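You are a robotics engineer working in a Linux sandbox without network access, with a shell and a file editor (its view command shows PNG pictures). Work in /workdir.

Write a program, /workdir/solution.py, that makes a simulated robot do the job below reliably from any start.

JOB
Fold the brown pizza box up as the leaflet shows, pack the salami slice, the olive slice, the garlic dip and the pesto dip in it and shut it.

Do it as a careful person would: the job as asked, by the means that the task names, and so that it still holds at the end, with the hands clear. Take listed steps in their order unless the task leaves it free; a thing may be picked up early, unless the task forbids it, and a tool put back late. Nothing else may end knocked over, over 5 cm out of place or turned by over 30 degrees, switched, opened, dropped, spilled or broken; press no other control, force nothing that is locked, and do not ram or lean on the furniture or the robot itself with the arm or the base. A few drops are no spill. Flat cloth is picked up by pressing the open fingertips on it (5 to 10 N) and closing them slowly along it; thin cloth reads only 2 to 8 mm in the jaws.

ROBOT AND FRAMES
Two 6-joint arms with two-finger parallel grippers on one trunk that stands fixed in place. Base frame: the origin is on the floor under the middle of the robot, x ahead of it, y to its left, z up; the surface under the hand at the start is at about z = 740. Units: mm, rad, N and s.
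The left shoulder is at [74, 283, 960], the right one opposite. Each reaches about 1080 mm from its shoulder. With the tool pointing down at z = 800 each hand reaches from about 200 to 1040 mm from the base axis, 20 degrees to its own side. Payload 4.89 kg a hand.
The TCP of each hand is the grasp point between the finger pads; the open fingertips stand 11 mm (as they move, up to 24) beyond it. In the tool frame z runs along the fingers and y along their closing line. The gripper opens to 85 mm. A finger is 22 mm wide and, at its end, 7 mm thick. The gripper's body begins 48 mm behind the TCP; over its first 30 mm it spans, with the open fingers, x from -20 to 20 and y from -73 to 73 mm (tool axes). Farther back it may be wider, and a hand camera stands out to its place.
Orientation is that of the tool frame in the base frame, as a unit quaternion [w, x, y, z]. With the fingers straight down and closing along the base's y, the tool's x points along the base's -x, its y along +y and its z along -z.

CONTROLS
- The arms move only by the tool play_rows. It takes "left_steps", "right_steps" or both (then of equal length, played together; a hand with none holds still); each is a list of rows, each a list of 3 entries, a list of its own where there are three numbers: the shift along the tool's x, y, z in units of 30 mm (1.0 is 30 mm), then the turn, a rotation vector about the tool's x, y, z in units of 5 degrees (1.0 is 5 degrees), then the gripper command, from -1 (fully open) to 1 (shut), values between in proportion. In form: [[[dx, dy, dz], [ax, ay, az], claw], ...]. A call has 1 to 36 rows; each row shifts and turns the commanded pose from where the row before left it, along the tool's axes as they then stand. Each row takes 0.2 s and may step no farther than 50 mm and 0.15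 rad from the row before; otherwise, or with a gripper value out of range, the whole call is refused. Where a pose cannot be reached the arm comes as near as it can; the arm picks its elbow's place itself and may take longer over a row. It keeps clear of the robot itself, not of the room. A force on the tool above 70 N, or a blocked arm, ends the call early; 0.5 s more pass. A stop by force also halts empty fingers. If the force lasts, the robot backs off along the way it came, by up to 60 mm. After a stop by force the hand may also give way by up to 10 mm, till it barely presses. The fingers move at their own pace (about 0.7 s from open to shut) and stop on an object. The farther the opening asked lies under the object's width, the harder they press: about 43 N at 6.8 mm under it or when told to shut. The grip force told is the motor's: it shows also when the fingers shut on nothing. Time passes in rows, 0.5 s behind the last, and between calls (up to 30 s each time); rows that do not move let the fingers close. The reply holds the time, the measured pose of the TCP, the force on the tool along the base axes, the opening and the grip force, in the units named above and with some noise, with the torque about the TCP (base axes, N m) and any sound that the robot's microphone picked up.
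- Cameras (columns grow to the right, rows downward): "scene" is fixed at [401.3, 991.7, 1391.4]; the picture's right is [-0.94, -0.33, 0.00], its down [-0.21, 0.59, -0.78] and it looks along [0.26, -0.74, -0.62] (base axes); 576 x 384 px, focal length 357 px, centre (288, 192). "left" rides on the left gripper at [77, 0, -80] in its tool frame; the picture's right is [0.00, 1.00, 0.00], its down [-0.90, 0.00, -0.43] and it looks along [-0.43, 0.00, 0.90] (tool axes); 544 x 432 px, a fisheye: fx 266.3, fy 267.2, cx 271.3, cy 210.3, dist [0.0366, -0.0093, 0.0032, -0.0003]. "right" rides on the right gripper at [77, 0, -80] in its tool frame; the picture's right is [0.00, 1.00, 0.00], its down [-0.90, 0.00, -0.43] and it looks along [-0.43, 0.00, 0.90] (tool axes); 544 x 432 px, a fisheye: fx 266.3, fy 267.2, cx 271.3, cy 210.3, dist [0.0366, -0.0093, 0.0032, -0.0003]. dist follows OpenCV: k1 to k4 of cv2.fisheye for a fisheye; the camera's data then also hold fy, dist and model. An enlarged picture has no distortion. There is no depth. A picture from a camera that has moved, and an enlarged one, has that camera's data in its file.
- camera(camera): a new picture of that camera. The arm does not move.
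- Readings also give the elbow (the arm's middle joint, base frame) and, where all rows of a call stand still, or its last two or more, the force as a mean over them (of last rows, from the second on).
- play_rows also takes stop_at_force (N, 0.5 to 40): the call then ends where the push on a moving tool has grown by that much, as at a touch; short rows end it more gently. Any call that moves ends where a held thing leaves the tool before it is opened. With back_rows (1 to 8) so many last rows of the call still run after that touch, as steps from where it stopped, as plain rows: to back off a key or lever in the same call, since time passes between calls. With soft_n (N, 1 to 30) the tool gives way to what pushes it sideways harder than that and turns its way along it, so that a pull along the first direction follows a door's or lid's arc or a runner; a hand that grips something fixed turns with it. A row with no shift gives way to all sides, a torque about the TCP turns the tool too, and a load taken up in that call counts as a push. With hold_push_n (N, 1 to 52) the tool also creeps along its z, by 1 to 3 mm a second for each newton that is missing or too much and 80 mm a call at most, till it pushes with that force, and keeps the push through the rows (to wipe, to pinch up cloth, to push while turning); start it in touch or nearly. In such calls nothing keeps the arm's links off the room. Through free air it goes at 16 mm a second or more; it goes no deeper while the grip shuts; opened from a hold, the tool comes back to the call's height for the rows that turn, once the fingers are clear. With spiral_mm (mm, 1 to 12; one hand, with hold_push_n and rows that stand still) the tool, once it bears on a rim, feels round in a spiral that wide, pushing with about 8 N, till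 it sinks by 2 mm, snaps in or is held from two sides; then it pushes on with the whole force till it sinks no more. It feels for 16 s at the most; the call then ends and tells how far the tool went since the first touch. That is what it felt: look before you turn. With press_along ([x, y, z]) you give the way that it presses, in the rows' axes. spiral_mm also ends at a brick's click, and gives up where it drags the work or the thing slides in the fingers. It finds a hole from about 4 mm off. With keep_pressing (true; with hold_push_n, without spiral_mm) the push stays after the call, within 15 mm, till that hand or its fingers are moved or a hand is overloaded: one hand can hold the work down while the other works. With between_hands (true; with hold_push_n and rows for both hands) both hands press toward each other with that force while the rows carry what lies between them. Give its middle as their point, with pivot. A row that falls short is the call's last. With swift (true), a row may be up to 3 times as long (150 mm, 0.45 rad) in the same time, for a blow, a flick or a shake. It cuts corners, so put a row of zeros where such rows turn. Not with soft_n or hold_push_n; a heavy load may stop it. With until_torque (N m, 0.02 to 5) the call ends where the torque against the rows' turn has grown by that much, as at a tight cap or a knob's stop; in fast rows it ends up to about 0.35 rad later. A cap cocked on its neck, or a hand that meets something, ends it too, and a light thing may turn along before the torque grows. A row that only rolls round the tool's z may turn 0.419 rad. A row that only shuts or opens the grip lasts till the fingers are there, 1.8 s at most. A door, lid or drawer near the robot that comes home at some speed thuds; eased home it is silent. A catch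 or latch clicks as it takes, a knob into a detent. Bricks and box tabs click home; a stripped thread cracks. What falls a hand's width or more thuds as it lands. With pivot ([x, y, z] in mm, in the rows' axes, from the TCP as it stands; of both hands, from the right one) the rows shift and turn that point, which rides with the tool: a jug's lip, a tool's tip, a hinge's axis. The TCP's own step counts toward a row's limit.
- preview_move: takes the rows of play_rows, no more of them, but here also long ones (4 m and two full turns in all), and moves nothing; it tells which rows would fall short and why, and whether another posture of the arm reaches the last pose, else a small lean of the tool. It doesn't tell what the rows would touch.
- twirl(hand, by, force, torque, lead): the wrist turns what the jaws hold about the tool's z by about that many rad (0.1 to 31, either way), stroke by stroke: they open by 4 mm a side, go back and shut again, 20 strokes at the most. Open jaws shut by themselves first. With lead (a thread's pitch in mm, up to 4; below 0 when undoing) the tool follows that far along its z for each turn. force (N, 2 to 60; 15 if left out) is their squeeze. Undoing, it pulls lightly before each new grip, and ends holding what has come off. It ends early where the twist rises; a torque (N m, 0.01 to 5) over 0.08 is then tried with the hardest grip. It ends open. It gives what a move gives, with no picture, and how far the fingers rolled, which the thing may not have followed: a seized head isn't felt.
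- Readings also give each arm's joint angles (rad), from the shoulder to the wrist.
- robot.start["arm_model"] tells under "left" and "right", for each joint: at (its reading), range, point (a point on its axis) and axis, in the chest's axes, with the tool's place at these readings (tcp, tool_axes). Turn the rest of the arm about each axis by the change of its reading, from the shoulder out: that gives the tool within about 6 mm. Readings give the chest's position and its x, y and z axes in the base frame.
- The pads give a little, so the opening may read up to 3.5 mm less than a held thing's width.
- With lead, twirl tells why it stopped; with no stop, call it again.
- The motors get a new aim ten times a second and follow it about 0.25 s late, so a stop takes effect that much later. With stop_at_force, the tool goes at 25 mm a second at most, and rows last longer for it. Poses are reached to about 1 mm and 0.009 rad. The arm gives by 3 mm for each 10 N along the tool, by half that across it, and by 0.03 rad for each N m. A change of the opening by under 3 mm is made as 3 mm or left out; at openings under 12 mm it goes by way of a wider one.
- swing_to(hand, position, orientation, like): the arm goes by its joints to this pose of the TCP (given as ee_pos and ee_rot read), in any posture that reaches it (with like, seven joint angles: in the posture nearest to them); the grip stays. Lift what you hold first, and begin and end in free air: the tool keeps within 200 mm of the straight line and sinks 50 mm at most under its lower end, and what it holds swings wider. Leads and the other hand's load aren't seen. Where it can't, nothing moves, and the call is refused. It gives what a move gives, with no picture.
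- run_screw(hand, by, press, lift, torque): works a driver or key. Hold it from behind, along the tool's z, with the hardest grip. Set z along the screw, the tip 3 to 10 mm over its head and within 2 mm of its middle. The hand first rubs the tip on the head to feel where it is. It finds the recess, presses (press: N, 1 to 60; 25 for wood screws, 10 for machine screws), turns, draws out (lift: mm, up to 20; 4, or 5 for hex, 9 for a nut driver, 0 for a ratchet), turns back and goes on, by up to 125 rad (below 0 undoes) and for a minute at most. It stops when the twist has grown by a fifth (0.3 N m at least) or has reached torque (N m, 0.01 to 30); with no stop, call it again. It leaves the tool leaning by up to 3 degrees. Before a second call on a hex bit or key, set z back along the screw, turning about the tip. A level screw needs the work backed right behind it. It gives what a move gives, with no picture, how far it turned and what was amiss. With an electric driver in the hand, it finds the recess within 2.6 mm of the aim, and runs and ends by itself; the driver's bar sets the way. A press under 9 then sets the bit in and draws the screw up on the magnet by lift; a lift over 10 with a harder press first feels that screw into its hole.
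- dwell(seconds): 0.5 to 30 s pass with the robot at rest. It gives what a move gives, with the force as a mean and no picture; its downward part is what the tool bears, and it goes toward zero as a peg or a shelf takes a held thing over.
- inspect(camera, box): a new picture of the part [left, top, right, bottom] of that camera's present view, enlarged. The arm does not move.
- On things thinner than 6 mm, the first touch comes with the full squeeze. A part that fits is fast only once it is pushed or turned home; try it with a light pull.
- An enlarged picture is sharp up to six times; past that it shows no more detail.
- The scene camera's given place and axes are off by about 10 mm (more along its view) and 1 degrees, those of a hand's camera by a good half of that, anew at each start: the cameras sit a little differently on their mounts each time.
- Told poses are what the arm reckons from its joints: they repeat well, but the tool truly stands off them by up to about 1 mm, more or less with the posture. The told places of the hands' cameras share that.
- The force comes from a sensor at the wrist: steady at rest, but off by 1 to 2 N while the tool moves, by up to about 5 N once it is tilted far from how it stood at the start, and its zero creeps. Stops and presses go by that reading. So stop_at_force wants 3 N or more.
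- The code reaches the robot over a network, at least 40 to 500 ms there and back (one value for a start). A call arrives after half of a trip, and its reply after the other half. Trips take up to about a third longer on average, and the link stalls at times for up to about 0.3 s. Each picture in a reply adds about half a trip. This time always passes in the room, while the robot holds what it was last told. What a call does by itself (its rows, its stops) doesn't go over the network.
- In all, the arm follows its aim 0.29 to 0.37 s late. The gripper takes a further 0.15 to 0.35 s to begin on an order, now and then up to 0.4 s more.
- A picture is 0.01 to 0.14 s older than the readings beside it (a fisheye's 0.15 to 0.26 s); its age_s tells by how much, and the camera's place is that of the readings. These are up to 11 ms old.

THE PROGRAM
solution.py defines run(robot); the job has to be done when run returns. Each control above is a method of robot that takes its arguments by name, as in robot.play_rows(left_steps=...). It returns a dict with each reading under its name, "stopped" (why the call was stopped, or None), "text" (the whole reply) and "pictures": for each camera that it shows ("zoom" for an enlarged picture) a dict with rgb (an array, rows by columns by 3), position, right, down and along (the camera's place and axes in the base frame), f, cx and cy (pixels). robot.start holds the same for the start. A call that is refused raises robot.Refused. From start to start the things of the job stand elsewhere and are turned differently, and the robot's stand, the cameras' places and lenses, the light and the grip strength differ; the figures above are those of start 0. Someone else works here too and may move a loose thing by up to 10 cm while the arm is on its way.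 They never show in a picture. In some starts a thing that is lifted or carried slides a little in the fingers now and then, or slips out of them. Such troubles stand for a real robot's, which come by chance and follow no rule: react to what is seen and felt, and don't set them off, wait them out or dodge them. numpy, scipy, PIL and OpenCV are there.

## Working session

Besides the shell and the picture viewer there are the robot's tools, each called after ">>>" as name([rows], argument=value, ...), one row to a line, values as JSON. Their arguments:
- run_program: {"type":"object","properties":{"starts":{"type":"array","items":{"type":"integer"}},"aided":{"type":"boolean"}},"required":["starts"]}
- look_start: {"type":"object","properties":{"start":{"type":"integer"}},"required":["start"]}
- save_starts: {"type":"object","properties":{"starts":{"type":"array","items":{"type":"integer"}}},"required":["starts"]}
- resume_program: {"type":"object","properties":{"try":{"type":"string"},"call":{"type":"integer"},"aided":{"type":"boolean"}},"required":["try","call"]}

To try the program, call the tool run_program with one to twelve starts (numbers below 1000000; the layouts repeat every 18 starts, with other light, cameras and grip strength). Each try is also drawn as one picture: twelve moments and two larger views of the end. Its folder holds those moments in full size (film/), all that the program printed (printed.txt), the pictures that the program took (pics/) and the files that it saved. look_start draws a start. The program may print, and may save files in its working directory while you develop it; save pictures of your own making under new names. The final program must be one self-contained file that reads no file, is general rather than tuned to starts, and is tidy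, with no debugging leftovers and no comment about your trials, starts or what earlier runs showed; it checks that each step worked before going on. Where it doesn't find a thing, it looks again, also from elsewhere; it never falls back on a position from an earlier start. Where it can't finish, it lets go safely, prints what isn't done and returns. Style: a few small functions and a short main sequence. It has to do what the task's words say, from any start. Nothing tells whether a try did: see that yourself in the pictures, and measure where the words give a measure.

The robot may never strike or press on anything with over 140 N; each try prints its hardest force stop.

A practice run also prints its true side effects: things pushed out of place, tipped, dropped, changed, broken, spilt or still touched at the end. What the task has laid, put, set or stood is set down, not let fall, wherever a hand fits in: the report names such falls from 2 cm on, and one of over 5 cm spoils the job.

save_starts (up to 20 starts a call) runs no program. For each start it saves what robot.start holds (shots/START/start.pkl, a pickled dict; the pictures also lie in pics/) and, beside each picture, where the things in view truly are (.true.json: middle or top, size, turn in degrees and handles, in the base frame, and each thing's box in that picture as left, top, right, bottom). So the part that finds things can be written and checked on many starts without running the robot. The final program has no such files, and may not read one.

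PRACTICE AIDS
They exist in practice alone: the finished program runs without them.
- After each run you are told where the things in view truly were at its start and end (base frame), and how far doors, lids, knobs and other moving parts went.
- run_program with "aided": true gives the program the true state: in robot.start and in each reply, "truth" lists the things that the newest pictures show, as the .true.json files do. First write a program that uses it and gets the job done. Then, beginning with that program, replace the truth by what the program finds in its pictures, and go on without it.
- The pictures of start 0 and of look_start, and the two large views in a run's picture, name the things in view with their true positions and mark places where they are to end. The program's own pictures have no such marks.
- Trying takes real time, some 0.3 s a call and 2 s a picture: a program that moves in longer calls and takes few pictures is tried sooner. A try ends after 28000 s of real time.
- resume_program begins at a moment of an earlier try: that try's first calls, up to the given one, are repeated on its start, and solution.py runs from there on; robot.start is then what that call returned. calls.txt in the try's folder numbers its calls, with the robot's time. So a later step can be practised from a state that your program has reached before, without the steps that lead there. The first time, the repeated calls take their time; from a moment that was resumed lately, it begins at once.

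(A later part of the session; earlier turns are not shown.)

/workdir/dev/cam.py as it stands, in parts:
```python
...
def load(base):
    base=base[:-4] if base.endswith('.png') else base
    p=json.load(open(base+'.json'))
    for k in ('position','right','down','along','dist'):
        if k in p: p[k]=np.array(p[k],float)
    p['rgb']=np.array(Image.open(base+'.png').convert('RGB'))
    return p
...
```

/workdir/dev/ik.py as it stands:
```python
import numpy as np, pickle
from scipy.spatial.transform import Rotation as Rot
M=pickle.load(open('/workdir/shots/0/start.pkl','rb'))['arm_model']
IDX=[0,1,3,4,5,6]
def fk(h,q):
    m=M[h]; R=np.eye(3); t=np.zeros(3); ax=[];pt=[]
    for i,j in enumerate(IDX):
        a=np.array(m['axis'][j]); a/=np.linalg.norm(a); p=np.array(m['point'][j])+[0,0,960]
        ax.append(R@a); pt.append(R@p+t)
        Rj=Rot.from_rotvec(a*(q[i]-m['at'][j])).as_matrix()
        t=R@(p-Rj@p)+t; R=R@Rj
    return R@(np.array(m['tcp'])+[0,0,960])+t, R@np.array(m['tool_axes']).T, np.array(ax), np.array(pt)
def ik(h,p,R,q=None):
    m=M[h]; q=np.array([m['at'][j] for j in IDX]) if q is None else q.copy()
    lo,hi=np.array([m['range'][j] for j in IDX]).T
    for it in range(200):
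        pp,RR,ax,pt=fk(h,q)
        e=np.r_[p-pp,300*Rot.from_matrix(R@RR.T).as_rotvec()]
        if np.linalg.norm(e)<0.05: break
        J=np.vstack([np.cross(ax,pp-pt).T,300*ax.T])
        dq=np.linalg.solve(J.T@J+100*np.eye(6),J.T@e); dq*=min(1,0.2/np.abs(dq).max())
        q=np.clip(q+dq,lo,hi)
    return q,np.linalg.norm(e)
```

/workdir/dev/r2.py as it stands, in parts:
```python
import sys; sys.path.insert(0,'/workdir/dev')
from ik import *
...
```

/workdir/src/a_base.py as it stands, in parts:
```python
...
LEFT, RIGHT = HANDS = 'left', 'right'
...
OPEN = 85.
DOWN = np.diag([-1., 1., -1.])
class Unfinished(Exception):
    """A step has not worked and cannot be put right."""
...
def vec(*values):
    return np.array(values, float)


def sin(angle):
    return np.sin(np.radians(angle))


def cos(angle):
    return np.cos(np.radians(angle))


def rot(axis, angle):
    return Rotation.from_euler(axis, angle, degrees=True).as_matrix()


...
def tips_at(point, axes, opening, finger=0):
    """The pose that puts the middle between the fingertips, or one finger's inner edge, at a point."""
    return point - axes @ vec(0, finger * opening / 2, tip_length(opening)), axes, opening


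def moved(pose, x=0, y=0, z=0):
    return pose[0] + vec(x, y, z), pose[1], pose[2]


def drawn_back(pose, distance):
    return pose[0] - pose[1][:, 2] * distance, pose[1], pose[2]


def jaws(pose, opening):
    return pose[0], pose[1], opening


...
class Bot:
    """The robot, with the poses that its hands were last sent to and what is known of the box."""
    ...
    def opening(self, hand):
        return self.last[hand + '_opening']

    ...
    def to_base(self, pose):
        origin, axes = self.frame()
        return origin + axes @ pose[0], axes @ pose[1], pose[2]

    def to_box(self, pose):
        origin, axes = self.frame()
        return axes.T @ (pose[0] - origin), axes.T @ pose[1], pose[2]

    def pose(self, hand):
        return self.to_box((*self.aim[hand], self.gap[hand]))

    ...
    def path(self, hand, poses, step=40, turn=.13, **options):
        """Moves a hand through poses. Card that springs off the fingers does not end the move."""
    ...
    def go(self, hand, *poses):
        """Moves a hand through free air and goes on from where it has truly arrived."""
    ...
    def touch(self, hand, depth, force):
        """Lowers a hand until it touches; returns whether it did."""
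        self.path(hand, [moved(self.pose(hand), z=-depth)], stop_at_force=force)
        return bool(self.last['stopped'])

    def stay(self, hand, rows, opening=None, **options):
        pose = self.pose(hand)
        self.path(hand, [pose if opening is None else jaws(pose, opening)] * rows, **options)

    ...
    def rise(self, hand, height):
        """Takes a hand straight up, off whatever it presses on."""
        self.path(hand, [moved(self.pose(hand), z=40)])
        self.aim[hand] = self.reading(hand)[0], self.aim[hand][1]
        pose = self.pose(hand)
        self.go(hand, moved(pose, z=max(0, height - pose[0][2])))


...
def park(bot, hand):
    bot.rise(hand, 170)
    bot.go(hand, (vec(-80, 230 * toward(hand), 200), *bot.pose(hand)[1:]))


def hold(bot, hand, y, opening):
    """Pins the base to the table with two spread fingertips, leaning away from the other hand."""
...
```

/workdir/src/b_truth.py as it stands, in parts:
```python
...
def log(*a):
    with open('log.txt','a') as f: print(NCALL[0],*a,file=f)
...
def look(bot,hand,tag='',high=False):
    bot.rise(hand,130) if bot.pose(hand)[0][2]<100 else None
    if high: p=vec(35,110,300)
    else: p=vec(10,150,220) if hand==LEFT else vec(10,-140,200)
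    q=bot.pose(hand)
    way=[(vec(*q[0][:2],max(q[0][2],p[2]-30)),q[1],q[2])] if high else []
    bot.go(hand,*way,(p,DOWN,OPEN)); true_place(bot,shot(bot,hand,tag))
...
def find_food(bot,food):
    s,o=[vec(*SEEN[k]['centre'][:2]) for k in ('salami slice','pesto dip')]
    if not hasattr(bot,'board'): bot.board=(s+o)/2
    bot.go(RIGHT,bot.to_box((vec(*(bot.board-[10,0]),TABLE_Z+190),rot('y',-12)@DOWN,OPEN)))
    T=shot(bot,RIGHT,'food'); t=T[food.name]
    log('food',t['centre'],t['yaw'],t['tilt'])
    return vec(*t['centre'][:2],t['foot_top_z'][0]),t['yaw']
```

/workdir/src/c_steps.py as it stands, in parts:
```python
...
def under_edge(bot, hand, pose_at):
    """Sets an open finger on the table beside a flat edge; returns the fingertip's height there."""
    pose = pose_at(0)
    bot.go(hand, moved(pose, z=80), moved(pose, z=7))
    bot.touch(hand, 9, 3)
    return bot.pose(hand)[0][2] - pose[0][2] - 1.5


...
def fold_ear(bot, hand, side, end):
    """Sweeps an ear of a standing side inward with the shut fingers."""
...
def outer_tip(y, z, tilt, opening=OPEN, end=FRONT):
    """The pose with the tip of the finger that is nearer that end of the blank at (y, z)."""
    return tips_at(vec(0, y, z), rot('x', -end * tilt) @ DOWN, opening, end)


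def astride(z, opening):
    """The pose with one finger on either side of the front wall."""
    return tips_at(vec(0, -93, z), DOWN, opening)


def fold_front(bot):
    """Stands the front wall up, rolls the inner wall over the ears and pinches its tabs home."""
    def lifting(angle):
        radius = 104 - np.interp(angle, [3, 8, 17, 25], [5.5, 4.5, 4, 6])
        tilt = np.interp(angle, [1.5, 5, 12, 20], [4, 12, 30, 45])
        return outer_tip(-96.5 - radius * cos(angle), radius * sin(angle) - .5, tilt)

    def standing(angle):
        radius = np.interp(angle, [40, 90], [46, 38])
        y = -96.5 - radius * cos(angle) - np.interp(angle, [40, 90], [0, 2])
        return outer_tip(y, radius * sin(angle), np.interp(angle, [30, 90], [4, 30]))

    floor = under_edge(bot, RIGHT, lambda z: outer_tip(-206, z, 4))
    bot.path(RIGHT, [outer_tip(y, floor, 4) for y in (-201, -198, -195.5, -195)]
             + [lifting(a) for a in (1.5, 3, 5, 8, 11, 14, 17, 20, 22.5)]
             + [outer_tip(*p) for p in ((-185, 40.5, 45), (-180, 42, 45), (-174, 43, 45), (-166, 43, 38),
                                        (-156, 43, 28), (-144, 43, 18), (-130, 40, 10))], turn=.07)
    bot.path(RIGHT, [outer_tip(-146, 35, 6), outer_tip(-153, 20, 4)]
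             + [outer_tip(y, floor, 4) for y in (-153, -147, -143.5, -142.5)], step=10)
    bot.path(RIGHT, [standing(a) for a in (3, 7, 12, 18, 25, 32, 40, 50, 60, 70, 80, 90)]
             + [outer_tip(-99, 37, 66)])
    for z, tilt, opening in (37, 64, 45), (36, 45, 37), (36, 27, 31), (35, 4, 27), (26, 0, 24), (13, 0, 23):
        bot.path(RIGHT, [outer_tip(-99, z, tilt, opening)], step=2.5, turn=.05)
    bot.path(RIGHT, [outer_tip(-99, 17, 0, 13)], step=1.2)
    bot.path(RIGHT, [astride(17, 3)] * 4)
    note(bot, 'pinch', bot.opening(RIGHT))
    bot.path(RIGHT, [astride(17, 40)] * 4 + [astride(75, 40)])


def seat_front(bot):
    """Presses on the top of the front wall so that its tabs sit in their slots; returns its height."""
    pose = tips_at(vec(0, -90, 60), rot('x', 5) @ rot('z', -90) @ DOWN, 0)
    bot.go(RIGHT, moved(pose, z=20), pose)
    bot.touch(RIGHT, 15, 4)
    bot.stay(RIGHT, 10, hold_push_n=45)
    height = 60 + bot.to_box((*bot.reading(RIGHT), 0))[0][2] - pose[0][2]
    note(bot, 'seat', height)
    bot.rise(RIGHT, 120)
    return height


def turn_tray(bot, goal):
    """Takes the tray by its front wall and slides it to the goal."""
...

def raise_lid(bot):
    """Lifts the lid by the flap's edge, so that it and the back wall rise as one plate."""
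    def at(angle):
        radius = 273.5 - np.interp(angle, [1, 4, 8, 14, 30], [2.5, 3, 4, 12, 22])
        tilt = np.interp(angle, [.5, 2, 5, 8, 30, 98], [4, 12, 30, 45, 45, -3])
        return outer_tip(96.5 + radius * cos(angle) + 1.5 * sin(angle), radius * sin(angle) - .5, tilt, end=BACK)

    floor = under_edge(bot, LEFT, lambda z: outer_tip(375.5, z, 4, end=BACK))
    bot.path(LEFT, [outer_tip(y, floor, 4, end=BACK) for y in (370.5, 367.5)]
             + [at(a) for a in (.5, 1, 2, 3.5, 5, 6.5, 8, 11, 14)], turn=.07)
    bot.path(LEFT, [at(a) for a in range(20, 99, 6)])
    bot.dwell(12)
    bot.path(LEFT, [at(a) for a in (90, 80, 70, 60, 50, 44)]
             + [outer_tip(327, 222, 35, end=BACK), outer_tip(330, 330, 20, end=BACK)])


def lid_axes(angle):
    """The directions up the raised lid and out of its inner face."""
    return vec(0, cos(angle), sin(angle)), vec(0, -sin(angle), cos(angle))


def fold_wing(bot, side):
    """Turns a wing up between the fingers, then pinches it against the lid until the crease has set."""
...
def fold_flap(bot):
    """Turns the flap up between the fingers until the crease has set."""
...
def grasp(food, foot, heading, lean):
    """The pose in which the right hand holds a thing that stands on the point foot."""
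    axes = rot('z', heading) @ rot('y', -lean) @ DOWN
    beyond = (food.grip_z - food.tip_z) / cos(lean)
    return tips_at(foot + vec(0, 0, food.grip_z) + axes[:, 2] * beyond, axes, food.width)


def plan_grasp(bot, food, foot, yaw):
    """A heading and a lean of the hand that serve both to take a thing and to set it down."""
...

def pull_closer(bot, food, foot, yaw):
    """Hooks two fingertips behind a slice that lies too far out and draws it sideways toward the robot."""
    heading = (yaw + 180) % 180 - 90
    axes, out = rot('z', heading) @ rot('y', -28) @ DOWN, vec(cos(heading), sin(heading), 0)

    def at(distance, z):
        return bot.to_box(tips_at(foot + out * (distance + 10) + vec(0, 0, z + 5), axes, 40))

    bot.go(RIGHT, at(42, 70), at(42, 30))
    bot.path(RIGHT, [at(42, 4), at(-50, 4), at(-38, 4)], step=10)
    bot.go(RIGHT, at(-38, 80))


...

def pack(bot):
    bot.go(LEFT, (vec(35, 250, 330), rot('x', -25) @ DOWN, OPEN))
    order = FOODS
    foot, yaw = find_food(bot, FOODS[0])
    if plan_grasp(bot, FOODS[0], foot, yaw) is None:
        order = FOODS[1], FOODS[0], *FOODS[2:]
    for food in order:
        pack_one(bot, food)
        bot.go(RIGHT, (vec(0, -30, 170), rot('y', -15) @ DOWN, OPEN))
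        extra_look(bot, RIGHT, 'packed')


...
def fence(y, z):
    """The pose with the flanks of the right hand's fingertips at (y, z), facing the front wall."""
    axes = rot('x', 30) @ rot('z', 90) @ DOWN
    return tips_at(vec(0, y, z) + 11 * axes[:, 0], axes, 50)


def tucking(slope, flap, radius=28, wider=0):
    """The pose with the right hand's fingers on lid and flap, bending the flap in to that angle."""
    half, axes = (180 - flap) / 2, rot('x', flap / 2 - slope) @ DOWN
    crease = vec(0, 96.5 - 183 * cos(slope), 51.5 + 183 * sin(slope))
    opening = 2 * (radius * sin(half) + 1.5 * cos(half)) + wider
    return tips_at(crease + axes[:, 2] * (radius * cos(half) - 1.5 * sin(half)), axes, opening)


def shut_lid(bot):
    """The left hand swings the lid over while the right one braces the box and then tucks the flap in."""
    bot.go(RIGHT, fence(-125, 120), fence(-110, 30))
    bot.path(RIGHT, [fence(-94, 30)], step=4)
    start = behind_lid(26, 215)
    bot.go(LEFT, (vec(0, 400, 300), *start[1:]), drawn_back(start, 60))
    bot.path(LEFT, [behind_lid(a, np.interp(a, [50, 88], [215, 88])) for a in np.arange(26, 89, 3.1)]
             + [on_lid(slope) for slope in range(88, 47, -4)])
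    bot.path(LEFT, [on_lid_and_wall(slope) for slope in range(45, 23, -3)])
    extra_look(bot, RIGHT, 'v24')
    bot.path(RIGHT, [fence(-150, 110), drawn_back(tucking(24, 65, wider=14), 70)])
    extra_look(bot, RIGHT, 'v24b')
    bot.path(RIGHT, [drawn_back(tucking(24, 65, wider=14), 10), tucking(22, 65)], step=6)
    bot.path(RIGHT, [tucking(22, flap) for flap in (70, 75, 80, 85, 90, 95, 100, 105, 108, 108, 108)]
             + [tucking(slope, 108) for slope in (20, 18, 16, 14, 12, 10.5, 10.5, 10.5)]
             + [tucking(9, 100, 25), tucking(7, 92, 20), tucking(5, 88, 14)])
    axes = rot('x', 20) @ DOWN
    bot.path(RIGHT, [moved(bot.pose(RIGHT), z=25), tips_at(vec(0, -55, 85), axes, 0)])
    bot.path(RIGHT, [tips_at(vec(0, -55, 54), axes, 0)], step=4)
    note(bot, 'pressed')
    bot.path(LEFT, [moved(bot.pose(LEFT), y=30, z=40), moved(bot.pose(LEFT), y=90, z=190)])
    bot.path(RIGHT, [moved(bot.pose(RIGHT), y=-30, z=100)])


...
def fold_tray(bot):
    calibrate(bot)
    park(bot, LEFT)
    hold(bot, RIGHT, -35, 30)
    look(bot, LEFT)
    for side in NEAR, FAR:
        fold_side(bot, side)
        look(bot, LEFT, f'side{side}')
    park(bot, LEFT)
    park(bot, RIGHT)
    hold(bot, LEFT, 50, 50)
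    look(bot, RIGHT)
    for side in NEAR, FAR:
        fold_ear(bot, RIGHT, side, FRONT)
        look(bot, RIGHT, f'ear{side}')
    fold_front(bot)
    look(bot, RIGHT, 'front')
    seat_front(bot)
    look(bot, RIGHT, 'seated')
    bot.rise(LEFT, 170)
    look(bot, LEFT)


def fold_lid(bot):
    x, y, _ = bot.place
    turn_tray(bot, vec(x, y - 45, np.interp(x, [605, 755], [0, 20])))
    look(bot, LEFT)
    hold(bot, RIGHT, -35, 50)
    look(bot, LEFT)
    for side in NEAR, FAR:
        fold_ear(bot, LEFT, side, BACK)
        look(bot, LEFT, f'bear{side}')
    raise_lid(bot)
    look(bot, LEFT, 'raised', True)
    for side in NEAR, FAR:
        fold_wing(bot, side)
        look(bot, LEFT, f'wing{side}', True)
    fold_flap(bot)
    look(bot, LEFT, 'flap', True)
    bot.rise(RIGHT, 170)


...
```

```bash
cd /workdir; cut -c1-130 runs/044_start15/log.txt | sed 's/LBE=[0-9-]* //; s/RBE=[0-9-]* //'
```

```text
1 T  LFE=85 LS=82 RFE=83 RS=79
1    at (762.2 139.3 0.6)
2 to_roll r (-0.4 -164.2 20.2) d (-0.4 0.2 -0.5) F (0.0 0.0 0.5) op 85.2 | (-5.1 -1.8 45.0) 
3 to_roll r (-0.3 -164.4 13.8) d (0.0 0.0 0.0) F (-0.8 0.0 1.0) op 85.2 | (-4.9 -1.5 44.4) TOUCH
4 to_roll r (0.3 -91.4 58.5) d (0.3 -1.3 0.5) F (1.9 -4.9 1.4) op 85.2 | (-5.0 -3.2 44.3) 
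5 T up FW=11 IW=14 LFE=85 LS=82 RFE=83 RS=79 WT=94
6 to_roll r (1.1 -105.6 16.0) d (1.1 -4.7 3.7) F (-0.4 -12.0 8.6) op 85.5 | (-4.9 -1.6 44.2) 
7 T down IW=9 LFE=85 LS=82 RFE=83 RS=79 WT=87
8 to_roll r (0.1 -68.5 69.8) d (0.1 -1.4 1.2) F (-0.6 -2.8 2.7) op 86.1 | (-5.4 -0.2 45.3) 
9 T 90 FW=85 IW=5 LFE=89 LS=82 RFE=90 RS=79 WT=46
10 to_roll r (0.1 -92.9 80.4) d (0.1 -1.3 0.2) F (-0.9 -2.9 -1.1) op 85.2 | (-5.7 -0.3 44.8) 
11 T tilt FW=83 IW=5 LFE=88 LS=81 RFE=88 RS=79 WT=45
12 to_roll r (-0.3 -110.5 67.8) d (-0.3 -1.5 0.9) F (-0.8 -2.9 1.8) op 45.6 | (-5.1 -0.8 44.6) 
13 T roll FW=83 IW=5 LFE=88 LS=81 RFE=88 RS=79 WT=44
13    at (762.8 140.2 0.6)
14 to_roll r (0.1 -103.3 67.8) d (0.1 -1.0 2.4) F (-3.3 -2.0 2.7) op 37.2 | (-5.0 -1.2 44.3) 
15 T roll FW=84 IW=11 LFE=89 LS=83 RFE=94 RS=81 WT=62
15    at (762.8 140.2 0.6)
16 to_roll r (-0.1 -96.8 67.3) d (-0.1 -0.8 3.1) F (1.2 -1.0 5.1) op 32.8 | (-4.6 -1.2 44.4) 
17 T roll FW=86 IW=13 LFE=92 LS=87 RFE=99 RS=86 WT=79
17    at (762.8 140.2 0.6)
18 to_roll r (-0.1 -87.7 66.7) d (-0.1 -0.4 6.7) F (-1.7 -1.8 10.3) op 28.3 | (-4.6 -1.1 43.7) 
19 T roll FW=86 IW=21 LFE=89 LS=90 RFE=94 RS=92 WT=93
19    at (762.8 140.4 0.6)
20 to_roll r (0.4 -86.2 56.0) d (0.0 0.0 0.0) F (-1.8 -1.3 2.3) op 24.4 | (-5.0 -1.2 44.1) stopped in row 4 (right hand): the held
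21 to_roll r (0.6 -86.9 54.0) d (0.6 0.1 3.7) F (-1.0 0.5 7.6) op 24.1 | (-4.8 -0.9 44.3) 
22 T roll FW=88 IW=47 LFE=90 LS=90 RFE=90 RS=90 WT=98
22    at (762.8 140.2 0.6)
23 to_roll r (0.2 -87.2 38.8) d (0.2 0.3 1.4) F (-0.3 2.7 5.1) op 24.4 | (-4.7 -1.3 44.3) 
24 T roll FW=89 IW=62 LFE=90 LS=90 RFE=90 RS=90 WT=98
24    at (763.0 140.2 0.6)
25 run r (-0.0 -89.8 39.7) d (-0.0 2.7 -2.0) F (1.6 7.8 -2.0) op 17.6 | (-4.7 -1.9 44.5) 
26 T pinch FW=89 IW=88 LFE=90 LS=90 RFE=90 RS=90 WT=79
27 run r (-0.0 -92.0 40.2) d (-0.0 1.0 -1.4) F (0.5 2.5 0.5) op 12.0 | (-4.8 -2.0 44.2) 
28 T pinch FW=90 IW=107 LFE=90 LS=89 RFE=90 RS=89 WT=70
29 run r (-0.2 -93.3 40.0) d (-0.2 -0.3 -1.5) F (-1.0 0.7 1.9) op 9.2 | (-5.1 -1.8 44.5) 
30 T pinch0 FW=90 IW=109 LFE=90 LS=89 RFE=90 RS=89 WT=71
31 run r (-0.2 -93.3 40.0) d (-0.2 -0.3 -4.5) F (0.2 2.6 -4.9) op 9.2 | (-5.0 -2.1 44.8) 
32 T z20 FW=90 IW=109 LFE=90 LS=89 RFE=90 RS=88 WT=71
33 run r (0.1 -93.1 41.0) d (0.1 -0.1 -6.5) F (2.5 4.1 -9.7) op 9.2 | (-5.6 -2.0 45.7) 
34 T z23 FW=90 IW=109 LFE=90 LS=89 RFE=90 RS=88 WT=71
```

```bash
cd /workdir; cat > dev/fake.py <<'E'
import sys; sys.path.insert(0,'/workdir/dev')
import numpy as np
from ik import ik,fk,M,IDX
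from scipy.spatial.transform import Rotation as Rot
class Fake:
    """kinematics only; records worst ik error and joint margins by caller"""
    def __init__(s):
        s.q={h:np.array([M[h]['at'][j] for j in IDX]) for h in ('left','right')}
        s.c={h:fk(h,s.q[h])[:2] for h in s.q}; s.op={h:85. for h in s.q}; s.log={}; s.tag=''; s.start=s.reply(); s.pts=[]
    def reply(s,stop=None):
        d={'stopped':stop,'text':''}
        for h in s.q:
            x,y,z,w=Rot.from_matrix(s.c[h][1]).as_quat()
            d.update({h+'_ee_pos':s.c[h][0].tolist(),h+'_ee_rot':[w,x,y,z],h+'_opening':s.op[h],h+'_contact_force':[0,0,0],h+'_grasp_force':0})
        return d
    def dwell(s,seconds): return s.reply()
    def play_rows(s,left_steps=None,right_steps=None,stop_at_force=None,**k):
        for h,rows in (('left',left_steps),('right',right_steps)):
            for d,a,g in rows or []:
                assert np.linalg.norm(d)*30<=50.01 and np.radians(np.linalg.norm(a)*5)<=.1501
                p,R=s.c[h]; d=np.array(d)*30
                if stop_at_force: d=d/np.linalg.norm(d)*7
                s.c[h]=p+R@d,R@Rot.from_rotvec(np.radians(np.array(a)*5)).as_matrix(); s.op[h]=(1-g)*42.5
                s.q[h],e=ik(h,*s.c[h],s.q[h]); q=s.q[h]
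                L=s.log.setdefault((s.tag,h[0]),dict(e=0,elb=[9,-9],w1=[9,-9],w2=[9,-9],roll=[9,-9],xmax=0))
                L['e']=max(L['e'],e)
                for n,i in (('elb',2),('w1',3),('w2',4),('roll',5)): L[n]=[min(L[n][0],q[i]),max(L[n][1],q[i])]
                p,R=s.c[h]; L['xmax']=max(L['xmax'],(p-R[:,2]*200)[0])
        return s.reply('touch' if stop_at_force else None)
    def report(s):
        for k,L in s.log.items(): print('  ',k,'err %.0f'%L['e'],*[f'{n} {L[n][0]:.2f}..{L[n][1]:.2f}' for n in ('elb','w1','w2','roll')],'xwrist %.0f'%L['xmax'])
E
cat > dev/k1.py <<'E'
import sys; sys.path.insert(0,'/workdir/dev'); from fake import *
exec(open('/workdir/src/a_base.py').read()+open('/workdir/src/c_steps.py').read())
def note(*a): pass
def extra_look(*a): pass
for x,y,yaw in [eval(a) for a in sys.argv[1:]]:
    f=Fake(); b=Bot(f); b.place=vec(x,y,yaw); print(x,y,yaw)
    def hi(): 
        q=b.pose(LEFT); b.go(LEFT,(vec(*q[0][:2],max(q[0][2],270)),q[1],q[2]),(vec(35,110,300),DOWN,OPEN))
    for tag,fn in (('hold',lambda:hold(b,RIGHT,-35,50)),('ears',lambda:[fold_ear(b,LEFT,s,BACK) for s in (-1,1)]),('raise',lambda:(raise_lid(b),hi())),('near',lambda:(fold_wing(b,-1),hi())),('far',lambda:(fold_wing(b,1),hi())),('flap',lambda:(fold_flap(b),hi())),('shut',lambda:(park(b,RIGHT),shut_lid(b)))):
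        f.tag=tag; fn()
    f.log={k:v for k,v in f.log.items() if k[1]=='l' or v['e']>1}; f.report()
E
time python3 dev/k1.py 611,100,13 611,220,13 611,220,0 661,100,15 761,100,20 761,210,20
```

```text
611 100 13
   ('ears', 'l') err 0 elb 1.62..2.27 w1 2.00..2.63 w2 1.57..1.57 roll -0.03..0.48 xwrist 701
   ('raise', 'l') err 0 elb 1.53..2.26 w1 1.65..2.67 w2 0.85..1.62 roll -0.60..0.53 xwrist 625
   ('near', 'l') err 7 elb 1.57..2.86 w1 1.06..3.18 w2 0.39..1.57 roll -2.29..1.87 xwrist 620
   ('far', 'l') err 0 elb 1.21..2.17 w1 0.80..2.60 w2 0.64..1.57 roll -2.26..0.35 xwrist 748
   ('flap', 'l') err 0 elb 1.57..2.70 w1 1.81..3.25 w2 0.55..2.75 roll -0.64..0.35 xwrist 620
   ('shut', 'l') err 0 elb 1.68..2.25 w1 1.13..2.82 w2 0.49..1.45 roll -1.01..0.25 xwrist 604
611 220 13
   ('ears', 'l') err 0 elb 1.69..2.39 w1 2.02..2.68 w2 1.57..1.57 roll -0.05..0.25 xwrist 701
   ('raise', 'l') err 0 elb 1.65..2.19 w1 1.56..2.63 w2 0.93..1.62 roll -0.80..0.33 xwrist 625
   ('near', 'l') err 0 elb 1.65..2.68 w1 1.05..2.37 w2 0.53..1.57 roll -2.43..1.64 xwrist 620
   ('far', 'l') err 0 elb 0.97..2.10 w1 0.63..2.41 w2 0.78..1.57 roll -2.43..0.14 xwrist 748
   ('flap', 'l') err 0 elb 1.65..2.53 w1 1.81..3.61 w2 0.55..2.63 roll -0.95..0.14 xwrist 620
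   ('shut', 'l') err 0 elb 1.61..2.18 w1 0.99..2.52 w2 0.55..1.45 roll -1.12..0.03 xwrist 604
611 220 0
   ('ears', 'l') err 0 elb 1.58..2.34 w1 2.02..2.66 w2 1.57..1.57 roll -0.16..-0.01 xwrist 733
   ('raise', 'l') err 0 elb 1.49..1.96 w1 1.48..2.50 w2 0.99..1.62 roll -0.90..0.10 xwrist 663
   ('near', 'l') err 0 elb 1.37..2.40 w1 1.04..2.16 w2 0.58..1.57 roll -2.52..1.48 xwrist 646
   ('far', 'l') err 38 elb 0.03..1.87 w1 0.10..2.22 w2 0.88..1.57 roll -2.59..-0.08 xwrist 857
   ('flap', 'l') err 0 elb 1.58..2.41 w1 1.79..3.92 w2 0.56..2.39 roll -0.99..-0.08 xwrist 646
   ('shut', 'l') err 0 elb 1.19..2.00 w1 0.83..2.23 w2 0.65..1.45 roll -1.17..-0.18 xwrist 642
661 100 15
   ('ears', 'l') err 0 elb 1.48..2.14 w1 2.01..2.57 w2 1.57..1.57 roll -0.01..0.50 xwrist 746
   ('raise', 'l') err 0 elb 1.39..2.16 w1 1.69..2.62 w2 0.83..1.62 roll -0.50..0.54 xwrist 669
   ('near', 'l') err 0 elb 1.43..2.81 w1 1.32..3.46 w2 0.33..1.57 roll -2.16..1.95 xwrist 666
   ('far', 'l') err 0 elb 1.08..2.07 w1 0.78..2.62 w2 0.59..1.57 roll -2.16..0.38 xwrist 780
   ('flap', 'l') err 0 elb 1.43..2.65 w1 1.77..3.42 w2 0.56..2.76 roll -0.31..0.38 xwrist 666
   ('shut', 'l') err 0 elb 1.55..2.15 w1 1.20..2.86 w2 0.49..1.46 roll -0.92..0.29 xwrist 648
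761 100 20
   ('ears', 'l') err 0 elb 1.14..1.89 w1 1.99..2.45 w2 1.57..1.57 roll 0.01..0.56 xwrist 832
   ('raise', 'l') err 0 elb 1.03..2.01 w1 1.67..2.53 w2 0.79..1.61 roll -0.27..0.60 xwrist 758
   ('near', 'l') err 0 elb 1.12..2.70 w1 1.67..3.74 w2 0.29..1.57 roll -1.94..2.10 xwrist 756
   ('far', 'l') err 0 elb 0.83..1.86 w1 0.78..2.63 w2 0.48..1.57 roll -1.94..0.45 xwrist 836
   ('flap', 'l') err 0 elb 1.12..2.55 w1 1.67..3.57 w2 0.67..2.76 roll 0.21..0.50 xwrist 756
   ('shut', 'l') err 0 elb 1.28..2.00 w1 1.39..2.99 w2 0.49..1.46 roll -0.70..0.37 xwrist 733
761 210 20
   ('ears', 'l') err 0 elb 1.21..1.99 w1 2.02..2.50 w2 1.57..1.57 roll -0.01..0.40 xwrist 832
   ('raise', 'l') err 0 elb 1.19..1.90 w1 1.65..2.49 w2 0.83..1.62 roll -0.48..0.45 xwrist 758
   ('near', 'l') err 0 elb 1.21..2.59 w1 1.52..3.31 w2 0.31..1.57 roll -2.13..1.90 xwrist 756
   ('far', 'l') err 0 elb 0.51..1.82 w1 0.54..2.50 w2 0.60..1.57 roll -2.13..0.29 xwrist 836
   ('flap', 'l') err 0 elb 1.21..2.43 w1 1.70..3.30 w2 0.58..2.72 roll -0.20..0.29 xwrist 756
   ('shut', 'r') err 91 elb 0.03..1.02 w1 1.26..1.86 w2 0.81..1.42 roll -1.73..0.12 xwrist 853
   ('shut', 'l') err 0 elb 1.33..1.89 w1 1.17..2.60 w2 0.49..1.45 roll -0.88..0.21 xwrist 733
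real	0m8.161s
user	0m8.018s
sys	0m0.127s
```

```bash
cd /workdir; grep -h "reach" runs/043_start{12,0,8}/log.txt | cut -c1-200; grep -E "shut_lid|NOTE pressed| T (v24|full|shut)" -A0 runs/043_start12/log.txt | grep -v '^--' | cut -c1-140; python3 - <<'E'
import sys; sys.path.insert(0,'/workdir/dev'); from fake import *
exec(open('/workdir/src/a_base.py').read()+open('/workdir/src/c_steps.py').read())
f=Fake(); b=Bot(f)
for pl in ((761,160,20),(761,197,20),(711,160,17),(611,185,13)):
  b.place=vec(*pl); o=[]
  for n,p in dict(f1=fence(-125,120),f2=fence(-94,30),f3=fence(-150,110),t0=drawn_back(tucking(24,65,wider=14),70),t1=tucking(22,65),t2=tucking(22,108),t3=tucking(5,88,14),pr=tips_at(vec(0,-55,54),rot('x',20)@DOWN,0),ast=astride(28,3),hold=tips_at(vec(0,-35,3),rot('x',25)@rot('z',90)@DOWN,50),view=(vec(0,-30,170), rot('y', -15) @ DOWN, OPEN)).items():
    P=b.to_base(p); o.append(f'{n} {np.linalg.norm((P[0]-255*P[1][:,2])[:2]-[60,-420]):.0f}')
  print(pl,o)
E
```

```text
269 shut_lid r (-0.7 -84.0 197.6) d (0.0 0.0 0.0) F (1.0 0.1 0.3) op 63.6 | (0.8 -0.7 0.0) right hand out of reach, approached as far as the arm can: row 16 (row 16: joint 3 at its end (1 is at the sh
262 T full FL=66 FW=89 IW=92 LFE=90 LW=94 RFE=90 RW=96 WT=88
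263 shut_lid r (1.0 -130.8 42.7) d (1.0 -0.7 -0.1) F (0.7 0.7 -0.2) op 49.2 | (0.3 0.2 -0.5) 
264 shut_lid r (0.1 -114.3 43.2) d (0.1 -0.2 0.4) F (0.8 -1.2 0.1) op 49.6 | (0.5 0.2 -0.4) 
265 shut_lid l (-0.2 379.5 99.1) d (-0.2 -0.0 0.6) F (0.9 -1.1 -2.8) op 50.4 | (0.6 0.3 -0.2) 
266 shut_lid l (0.6 106.1 68.0) d (0.6 2.2 0.9) F (0.1 4.5 0.1) op 50.4 | (0.9 -3.3 -0.4) 
267 shut_lid l (-0.0 88.8 67.9) d (-0.0 1.9 0.8) F (0.7 2.5 -0.7) op 62.8 | (0.7 -2.9 0.0) 
268 T v24 BW=90 FL=65 FW=90 IW=92 LBE=90 LFE=90 LID=62 RBE=90 RFE=90 WT=87
269 shut_lid r (-0.7 -84.0 197.6) d (0.0 0.0 0.0) F (1.0 0.1 0.3) op 63.6 | (0.8 -0.7 0.0) right hand out of reach, approached as far as the
270 T v24b BW=90 FL=65 LBE=90 LID=60 LS=91 LW=94 RBE=90 RS=89 RW=96 WT=87
271 shut_lid r (-0.7 -75.0 127.3) d (-0.7 -0.4 -0.2) F (0.2 -0.1 1.3) op 48.8 | (0.5 -0.7 -2.4) 
272 shut_lid r (-0.9 -95.7 81.0) d (-0.9 0.0 1.3) F (1.1 1.8 2.7) op 22.3 | (0.3 -0.3 -1.9) 
273 shut_lid r (-0.7 -64.1 108.9) d (-0.7 -0.8 0.9) F (0.8 0.1 -0.2) op 0.0 | (0.1 -0.4 -2.0) 
274 shut_lid r (-0.6 -64.3 77.8) d (-0.6 -0.9 0.8) F (-0.1 -0.3 0.9) op 0.0 | (0.5 -0.6 -2.0) 
274 NOTE pressed
275 shut_lid l (0.8 175.5 256.0) d (0.8 -1.4 -1.1) F (0.7 -0.6 -2.0) op 61.6 | (0.3 -0.1 0.3) 
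276 shut_lid r (-0.6 -93.6 177.3) d (-0.6 -0.3 0.3) F (0.5 0.4 0.2) op 0.0 | (0.7 -0.6 -2.1) 
282 T shut BW=88 FL=87 FW=89 IW=92 LFE=90 LID=92 RBE=89 RFE=90 WT=87
(761, 160, 20) ['f1 858', 'f2 859', 'f3 857', 't0 877', 't1 877', 't2 862', 't3 859', 'pr 871', 'ast 883', 'hold 871', 'view 838']
(761, 197, 20) ['f1 872', 'f2 875', 'f3 871', 't0 897', 't1 897', 't2 880', 't3 874', 'pr 890', 'ast 904', 'hold 890', 'view 861']
(711, 160, 17) ['f1 797', 'f2 802', 'f3 795', 't0 829', 't1 829', 't2 807', 't3 799', 'pr 820', 'ast 837', 'hold 820', 'view 799']
(611, 185, 13) ['f1 700', 'f2 709', 'f3 694', 't0 757', 't1 756', 't2 720', 't3 705', 'pr 743', 'ast 769', 'hold 743', 'view 747']
```

```bash
cd /workdir; python3 - <<'E'
import pickle
for s,name in ((8,'pesto dip'),(15,'olive slice')):
  for x in pickle.load(open(f'runs/043_start{s}/shots.pkl','rb')):
    if name in x['truth'] and x['n']>170: print(s,x['n'],x['tag'],x['truth'][name]['centre'],x['truth'][name]['yaw'],[round(v) for v in x['tcp']['right'][0]])
E
grep -E " at " runs/043_start15/log.txt | tr '\n' ' '; tail -3 runs/043_start8/calls.txt; cat runs/043_start8/printed.txt | tail -3; python3 dev/k1.py 755,160,20 755,135,20 605,165,14 605,185,14 | grep -E "^[0-9]|near|far|shut"
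```

```text
8 172 flap [1044.0, -152.0, 763.0] -89.0 [729, 101, 765]
8 178 food [1044.0, -152.0, 763.0] -89.0 [931, -136, 930]
8 180 food [1044.0, -152.0, 763.0] -89.0 [932, -136, 930]
8 182 hover [1044.0, -152.0, 763.0] -89.0 [837, -126, 845]
8 186 lifted [1044.0, -152.0, 763.0] -89.0 [838, -125, 827]
8 188 over [1044.0, -152.0, 763.0] -89.0 [697, 100, 827]
8 189 watch [1044.0, -152.0, 763.0] -89.0 [697, 100, 827]
8 196 packed [1044.0, -152.0, 763.0] -89.0 [726, 113, 910]
8 198 food [1044.0, -152.0, 763.0] -89.0 [931, -136, 932]
8 200 hover [1044.0, -152.0, 763.0] -89.0 [920, -123, 845]
8 204 lifted [1044.0, -152.0, 763.0] -89.0 [920, -124, 827]
8 206 over [1044.0, -152.0, 763.0] -89.0 [679, 170, 825]
8 207 watch [1044.0, -152.0, 763.0] -89.0 [679, 170, 825]
8 214 packed [1044.0, -152.0, 763.0] -89.0 [727, 114, 910]
8 216 food [1044.0, -152.0, 763.0] -89.0 [930, -138, 931]
8 218 hover [1044.0, -152.0, 763.0] -89.0 [998, -84, 853]
8 222 lifted [1044.0, -152.0, 763.0] -89.0 [998, -84, 833]
8 224 over [1044.0, -152.0, 763.0] -89.0 [776, 122, 833]
8 225 watch [1044.0, -152.0, 763.0] -89.0 [776, 122, 833]
8 232 packed [1044.0, -152.0, 763.0] -89.0 [727, 113, 911]
8 234 food [1044.0, -152.0, 763.0] -89.0 [932, -136, 929]
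8 236 hover [1044.0, -152.0, 763.0] -89.0 [1040, -153, 852]
8 240 lifted [983.0, -89.0, 763.0] -89.0 [1040, -153, 833]
8 242 over [983.0, -89.0, 763.0] -89.0 [756, 191, 834]
8 243 watch [983.0, -89.0, 763.0] -89.0 [756, 191, 834]
8 250 packed [983.0, -89.0, 763.0] -89.0 [726, 114, 910]
8 255 full [983.0, -89.0, 763.0] -89.0 [700, -101, 942]
15 172 flap [950.0, -223.0, 760.0] 114.0 [762, 109, 764]
15 178 food [950.0, -223.0, 760.0] 114.0 [914, -215, 930]
15 180 food [950.0, -223.0, 760.0] 114.0 [915, -216, 930]
15 182 hover [950.0, -223.0, 760.0] 114.0 [948, -219, 846]
15 186 lifted [950.0, -223.0, 811.0] 114.0 [948, -219, 826]
15 188 over [710.0, 177.0, 813.0] -159.0 [706, 175, 827]
15 189 watch [711.0, 176.0, 813.0] -159.0 [706, 175, 827]
15 196 packed [711.0, 177.0, 753.0] -159.0 [760, 123, 911]
15 198 food [711.0, 177.0, 753.0] -159.0 [912, -214, 932]
15 203 food [711.0, 177.0, 753.0] -159.0 [913, -215, 929]
0    at (812.7 67.8 19.1) 2    at (812.5 67.7 18.9) 9    at (771.0 125.0 4.3) 16    at (757.4 137.8 0.3) 21    at (757.3 137.8 0.4) 23    at (757.3 137.8 0.4) 25    at (757.3 137.8 0.4) 30    at (757.3 137.6 0.4) 32    at (757.3 137.6 0.4) 34    at (757.3 137.6 0.4) 42    at (757.6 138.0 0.5) 49    at (761.2 138.4 0.0) 56    at (760.8 139.0 0.6) 68    at (760.7 138.8 0.5) 74    at (761.8 138.9 0.6) 80    at (762.2 139.3 0.6) 99    at (763.4 139.6 0.3) 106    at (763.4 139.6 0.3) 111    at (763.3 139.5 0.5) 116    at (744.3 149.2 19.7) 121    at (744.5 149.2 19.7) 127    at (744.9 149.2 19.9) 133    at (745.9 149.6 20.1) 141    at (746.9 149.2 19.9) 153    at (748.9 149.8 20.1) 165    at (749.3 149.8 20.3) 172    at (749.1 150.2 20.6) 199 pull_closer r (170.1 -412.0 109.8) d (0.0 0.0 0.0) F (-0.8 0.2 0.0) op 39.6 | (-0.6 -1.5 -0.5) right hand out of reach, approached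 as far as the arm can: row 5 (row 5: joint 3 at its end (1 is at the shoulder); short by 11.0 mm and 0.035 rad) 200 pull_closer r (174.3 -412.6 66.7) d (0.0 0.0 0.0) F (-0.9 0.0 0.4) op 39.6 | (-0.4 -0.8 -0.9) right hand out of reach, approached as far as the arm can: row 6 (row 6: joint 3 at its end (1 is at the shoulder); short by 9.0 mm and 0.0 rad) 257 642.9 s play_rows
258 646.6 s play_rows
259 651.1 s play_rows
Not done: an arm ran into something
755 160 20
   ('near', 'l') err 0 elb 1.20..2.66 w1 1.60..3.51 w2 0.29..1.57 roll -2.06..1.99 xwrist 750
   ('far', 'l') err 0 elb 0.72..1.87 w1 0.67..2.57 w2 0.55..1.57 roll -2.06..0.36 xwrist 830
   ('shut', 'l') err 0 elb 1.34..1.96 w1 1.26..2.79 w2 0.49..1.46 roll -0.82..0.28 xwrist 727
755 135 20
   ('near', 'l') err 0 elb 1.18..2.69 w1 1.64..3.61 w2 0.29..1.57 roll -2.02..2.03 xwrist 750
   ('far', 'l') err 0 elb 0.78..1.87 w1 0.72..2.60 w2 0.52..1.57 roll -2.02..0.40 xwrist 830
   ('shut', 'l') err 0 elb 1.32..1.98 w1 1.31..2.88 w2 0.49..1.46 roll -0.78..0.32 xwrist 727
605 165 14
   ('near', 'l') err 0 elb 1.64..2.81 w1 1.02..2.63 w2 0.48..1.57 roll -2.37..1.75 xwrist 612
   ('far', 'l') err 0 elb 1.16..2.18 w1 0.74..2.51 w2 0.71..1.57 roll -2.37..0.25 xwrist 733
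   ('shut', 'l') err 0 elb 1.73..2.24 w1 1.06..2.67 w2 0.51..1.45 roll -1.08..0.15 xwrist 595
605 185 14
   ('near', 'l') err 0 elb 1.66..2.77 w1 1.03..2.51 w2 0.50..1.57 roll -2.39..1.71 xwrist 612
   ('far', 'l') err 0 elb 1.12..2.16 w1 0.71..2.48 w2 0.74..1.57 roll -2.39..0.22 xwrist 733
   ('shut', 'l') err 0 elb 1.72..2.23 w1 1.04..2.63 w2 0.52..1.45 roll -1.10..0.11 xwrist 595
```

```bash
cd /workdir; python3 - <<'E'
s=open('src/c_steps.py').read()
def rep(a,b,new):
    global s
    i=s.index(a); j=s.index(b,i); s=s[:i]+new+s[j:]
rep('def fold_front(bot):','def seat_front','''def crease_wall_top(bot):
    """Lifts the front panel by its edge and pushes on, so that it buckles at the top of the wall."""
    def at(angle):
        radius = 104 - np.interp(angle, [3, 8, 17, 25], [5.5, 4.5, 4, 6])
        tilt = np.interp(angle, [1.5, 5, 12, 20], [4, 12, 30, 45])
        return outer_tip(-96.5 - radius * cos(angle), radius * sin(angle) - .5, tilt)

    floor = under_edge(bot, RIGHT, lambda z: outer_tip(-206, z, 4))
    bot.path(RIGHT, [outer_tip(y, floor, 4) for y in (-201, -198, -195.5, -195)]
             + [at(a) for a in (1.5, 3, 5, 8, 11, 14, 17, 20, 22.5)]
             + [outer_tip(*p) for p in ((-185, 40.5, 45), (-180, 42, 45), (-174, 43, 45), (-166, 43, 38),
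                                        (-156, 43, 28), (-144, 43, 18), (-130, 40, 10))], turn=.07)
    bot.path(RIGHT, [outer_tip(-146, 35, 6), outer_tip(-153, 20, 4)]
             + [outer_tip(y, floor, 4) for y in (-153, -147, -143.5, -142.5)], step=10)


def standing(angle):
    """The pose with the right hand's outer finger behind the front wall as that rises."""
    radius = np.interp(angle, [40, 90], [46, 38])
    y = -96.5 - radius * cos(angle) - np.interp(angle, [40, 90], [0, 2])
    return outer_tip(y, radius * sin(angle), np.interp(angle, [30, 90], [4, 30]))


def roll_wall(bot, first):
    """Stands the front wall up, rolls the inner wall over the ears and pinches until its tabs are in."""
    bot.path(RIGHT, [standing(a) for a in (3, 7, 12, 18, 25, 32, 40, 50, 60, 70, 80, 90) if a >= first]
             + [outer_tip(-99, 37, 66)])
    rolling = (37, 64, 45), (36, 45, 37), (36, 27, 31), (35, 4, 27), (26, 0, 24)
    bot.path(RIGHT, [outer_tip(-99, *p) for p in rolling], step=2.5, turn=.05)
    for _ in range(4):
        bot.path(RIGHT, [outer_tip(-99, 13, 0, 23)] * 2, step=2.5)
        bot.path(RIGHT, [outer_tip(-99, 17, 0, 13)], step=1.2)
        bot.path(RIGHT, [astride(17, 0)] * 14)
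        note(bot, 'pinch', bot.opening(RIGHT))
        if bot.opening(RIGHT) < 10.8:
            break
    bot.dwell(4)
    bot.path(RIGHT, [astride(17, 40)] * 4 + [astride(75, 40)])


''')
rep('def raise_lid(bot):','def lid_axes','''def raise_lid(bot):
    """Gets a finger under the flap where that overhangs the table and lifts lid and back wall as one plate."""
    def at(angle, radius=None):
        radius = radius or np.interp(angle, [14, 30], [263, 251.5])
        tilt = np.interp(angle, [0, 8, 30, 98], [35, 45, 45, -3])
        y, z = 96.5 + radius * cos(angle) + 1.5 * sin(angle), radius * sin(angle) - .5
        return moved(outer_tip(y, z, tilt, end=BACK), x=np.interp(angle, [3, 20], [-45, -45]))

    bot.go(LEFT, moved(at(-3, 283), z=120), moved(at(-3, 283), z=40))
    bot.path(LEFT, [at(-3, 283)] + [at(a) for a in (-3, -1, 1, 3, 5, 8, 11, 14, *range(20, 99, 6))], step=30)
    bot.dwell(12)
    bot.path(LEFT, [at(a) for a in (90, 80, 70, 60, 50, 44)]
             + [moved(outer_tip(327, 222, 35, end=BACK), x=-45), outer_tip(330, 330, 20, end=BACK)])


''')
s=s.replace("x=np.interp(angle, [3, 20], [-45, -45])","x=-45")
rep('def pull_closer','def pack(bot)','''def pull_closer(bot, foot, yaw):
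    """Lays two fingertips lightly on a slice that lies too far out and slides it sideways toward the robot."""
    heading = (yaw + 180) % 180 - 90
    out = vec(cos(heading), sin(heading), 0)
    pose = bot.to_box(tips_at(foot + 10 * out + vec(0, 0, 21), rot('z', heading) @ rot('y', -28) @ DOWN, 30))
    bot.go(RIGHT, moved(pose, z=70), moved(pose, z=14))
    bot.touch(RIGHT, 20, 3)
    start, axes, gap = bot.to_base(bot.pose(RIGHT))
    bot.path(RIGHT, [bot.to_box((start - 85 * out, axes, gap))], step=6)
    bot.rise(RIGHT, 120)


def take(bot, food):
    """Picks a thing up; returns the lean of the hand, or None where it has not got hold of it."""
    foot, yaw = find_food(bot, food)
    plan = plan_grasp(bot, food, foot, yaw)
    if plan is None:
        return pull_closer(bot, foot, yaw)
    pose = jaws(bot.to_box(grasp(food, foot, *plan)), food.width + 16)
    bot.go(RIGHT, moved(pose, z=110), moved(pose, z=70))
    extra_look(bot, RIGHT, 'hover')
    bot.go(RIGHT, moved(pose, z=30))
    extra_look(bot, RIGHT, 'low')
    if np.linalg.norm(vec(*SEEN[food.name]['centre'][:2]) - foot[:2]) > 4 or bot.touch(RIGHT, 30, 4):
        return bot.rise(RIGHT, 120)
    bot.path(RIGHT, [jaws(pose, food.width + 4)] * 3 + [jaws(pose, food.squeeze)] * 4)
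    note(bot, 'grip', bot.opening(RIGHT), bot.last['right_grasp_force'])
    pose = jaws(pose, food.squeeze)
    bot.path(RIGHT, [moved(pose, z=15), moved(pose, z=52)], step=15)
    extra_look(bot, RIGHT, 'lifted')
    if SEEN[food.name]['centre'][2] < 790:
        return bot.rise(RIGHT, 120)
    return plan[1]


def pack_one(bot, food):
    """Takes one thing from the board and sets it down at its place in the box."""
    for _ in range(5):
        lean = take(bot, food)
        if lean:
            break
    else:
        raise Unfinished(f'the {food.name} could not be picked up')
    pose = jaws(grasp(food, vec(*food.place, 3), 0, lean), food.squeeze)
    bot.path(RIGHT, [moved(pose, z=59)], step=25)
    note(bot, 'carried', bot.opening(RIGHT), bot.last['right_grasp_force'])
    extra_look(bot, RIGHT, 'over')
    extra_look(bot, LEFT, 'watch')
    bot.path(RIGHT, [moved(pose, z=6)], step=20)
    bot.touch(RIGHT, 7, 3)
    bot.stay(RIGHT, 4, food.width + 7)
    bot.rise(RIGHT, 130)


''')
rep("    fold_front(bot)\n","    bot.rise(LEFT, 170)","""    crease_wall_top(bot)
    roll_wall(bot, 0)
    look(bot, RIGHT, 'front')
    seat_front(bot)
    look(bot, RIGHT, 'seated')
""")
s=s.replace("turn_tray(bot, vec(x, y - 45, np.interp(x, [605, 755], [0, 20])))","turn_tray(bot, vec(x - 6, max(y - 82, np.interp(x, [605, 755], [170, 135])), np.interp(x, [605, 755], [14, 20])))")
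s=s.replace("drawn_back(tucking(24, 65, wider=14), 70)","drawn_back(tucking(24, 65, wider=14), 55)")
open('src/c_steps.py','w').write(s)
E
cat src/a_base.py src/b_truth.py src/c_steps.py > solution.py; python3 -c "import solution"; python3 dev/k1.py 755,160,20 605,170,14 | grep -E "^[0-9]|raise|shut"
```

```text
755 160 20
   ('raise', 'l') err 0 elb 1.20..2.11 w1 1.69..2.50 w2 0.82..1.62 roll -0.42..0.55 xwrist 750
   ('shut', 'l') err 0 elb 1.34..1.96 w1 1.26..2.79 w2 0.49..1.46 roll -0.82..0.28 xwrist 727
605 170 14
   ('raise', 'l') err 0 elb 1.65..2.34 w1 1.59..2.40 w2 0.92..1.62 roll -0.78..0.47 xwrist 612
   ('shut', 'l') err 0 elb 1.73..2.24 w1 1.05..2.66 w2 0.51..1.45 roll -1.09..0.14 xwrist 595
```

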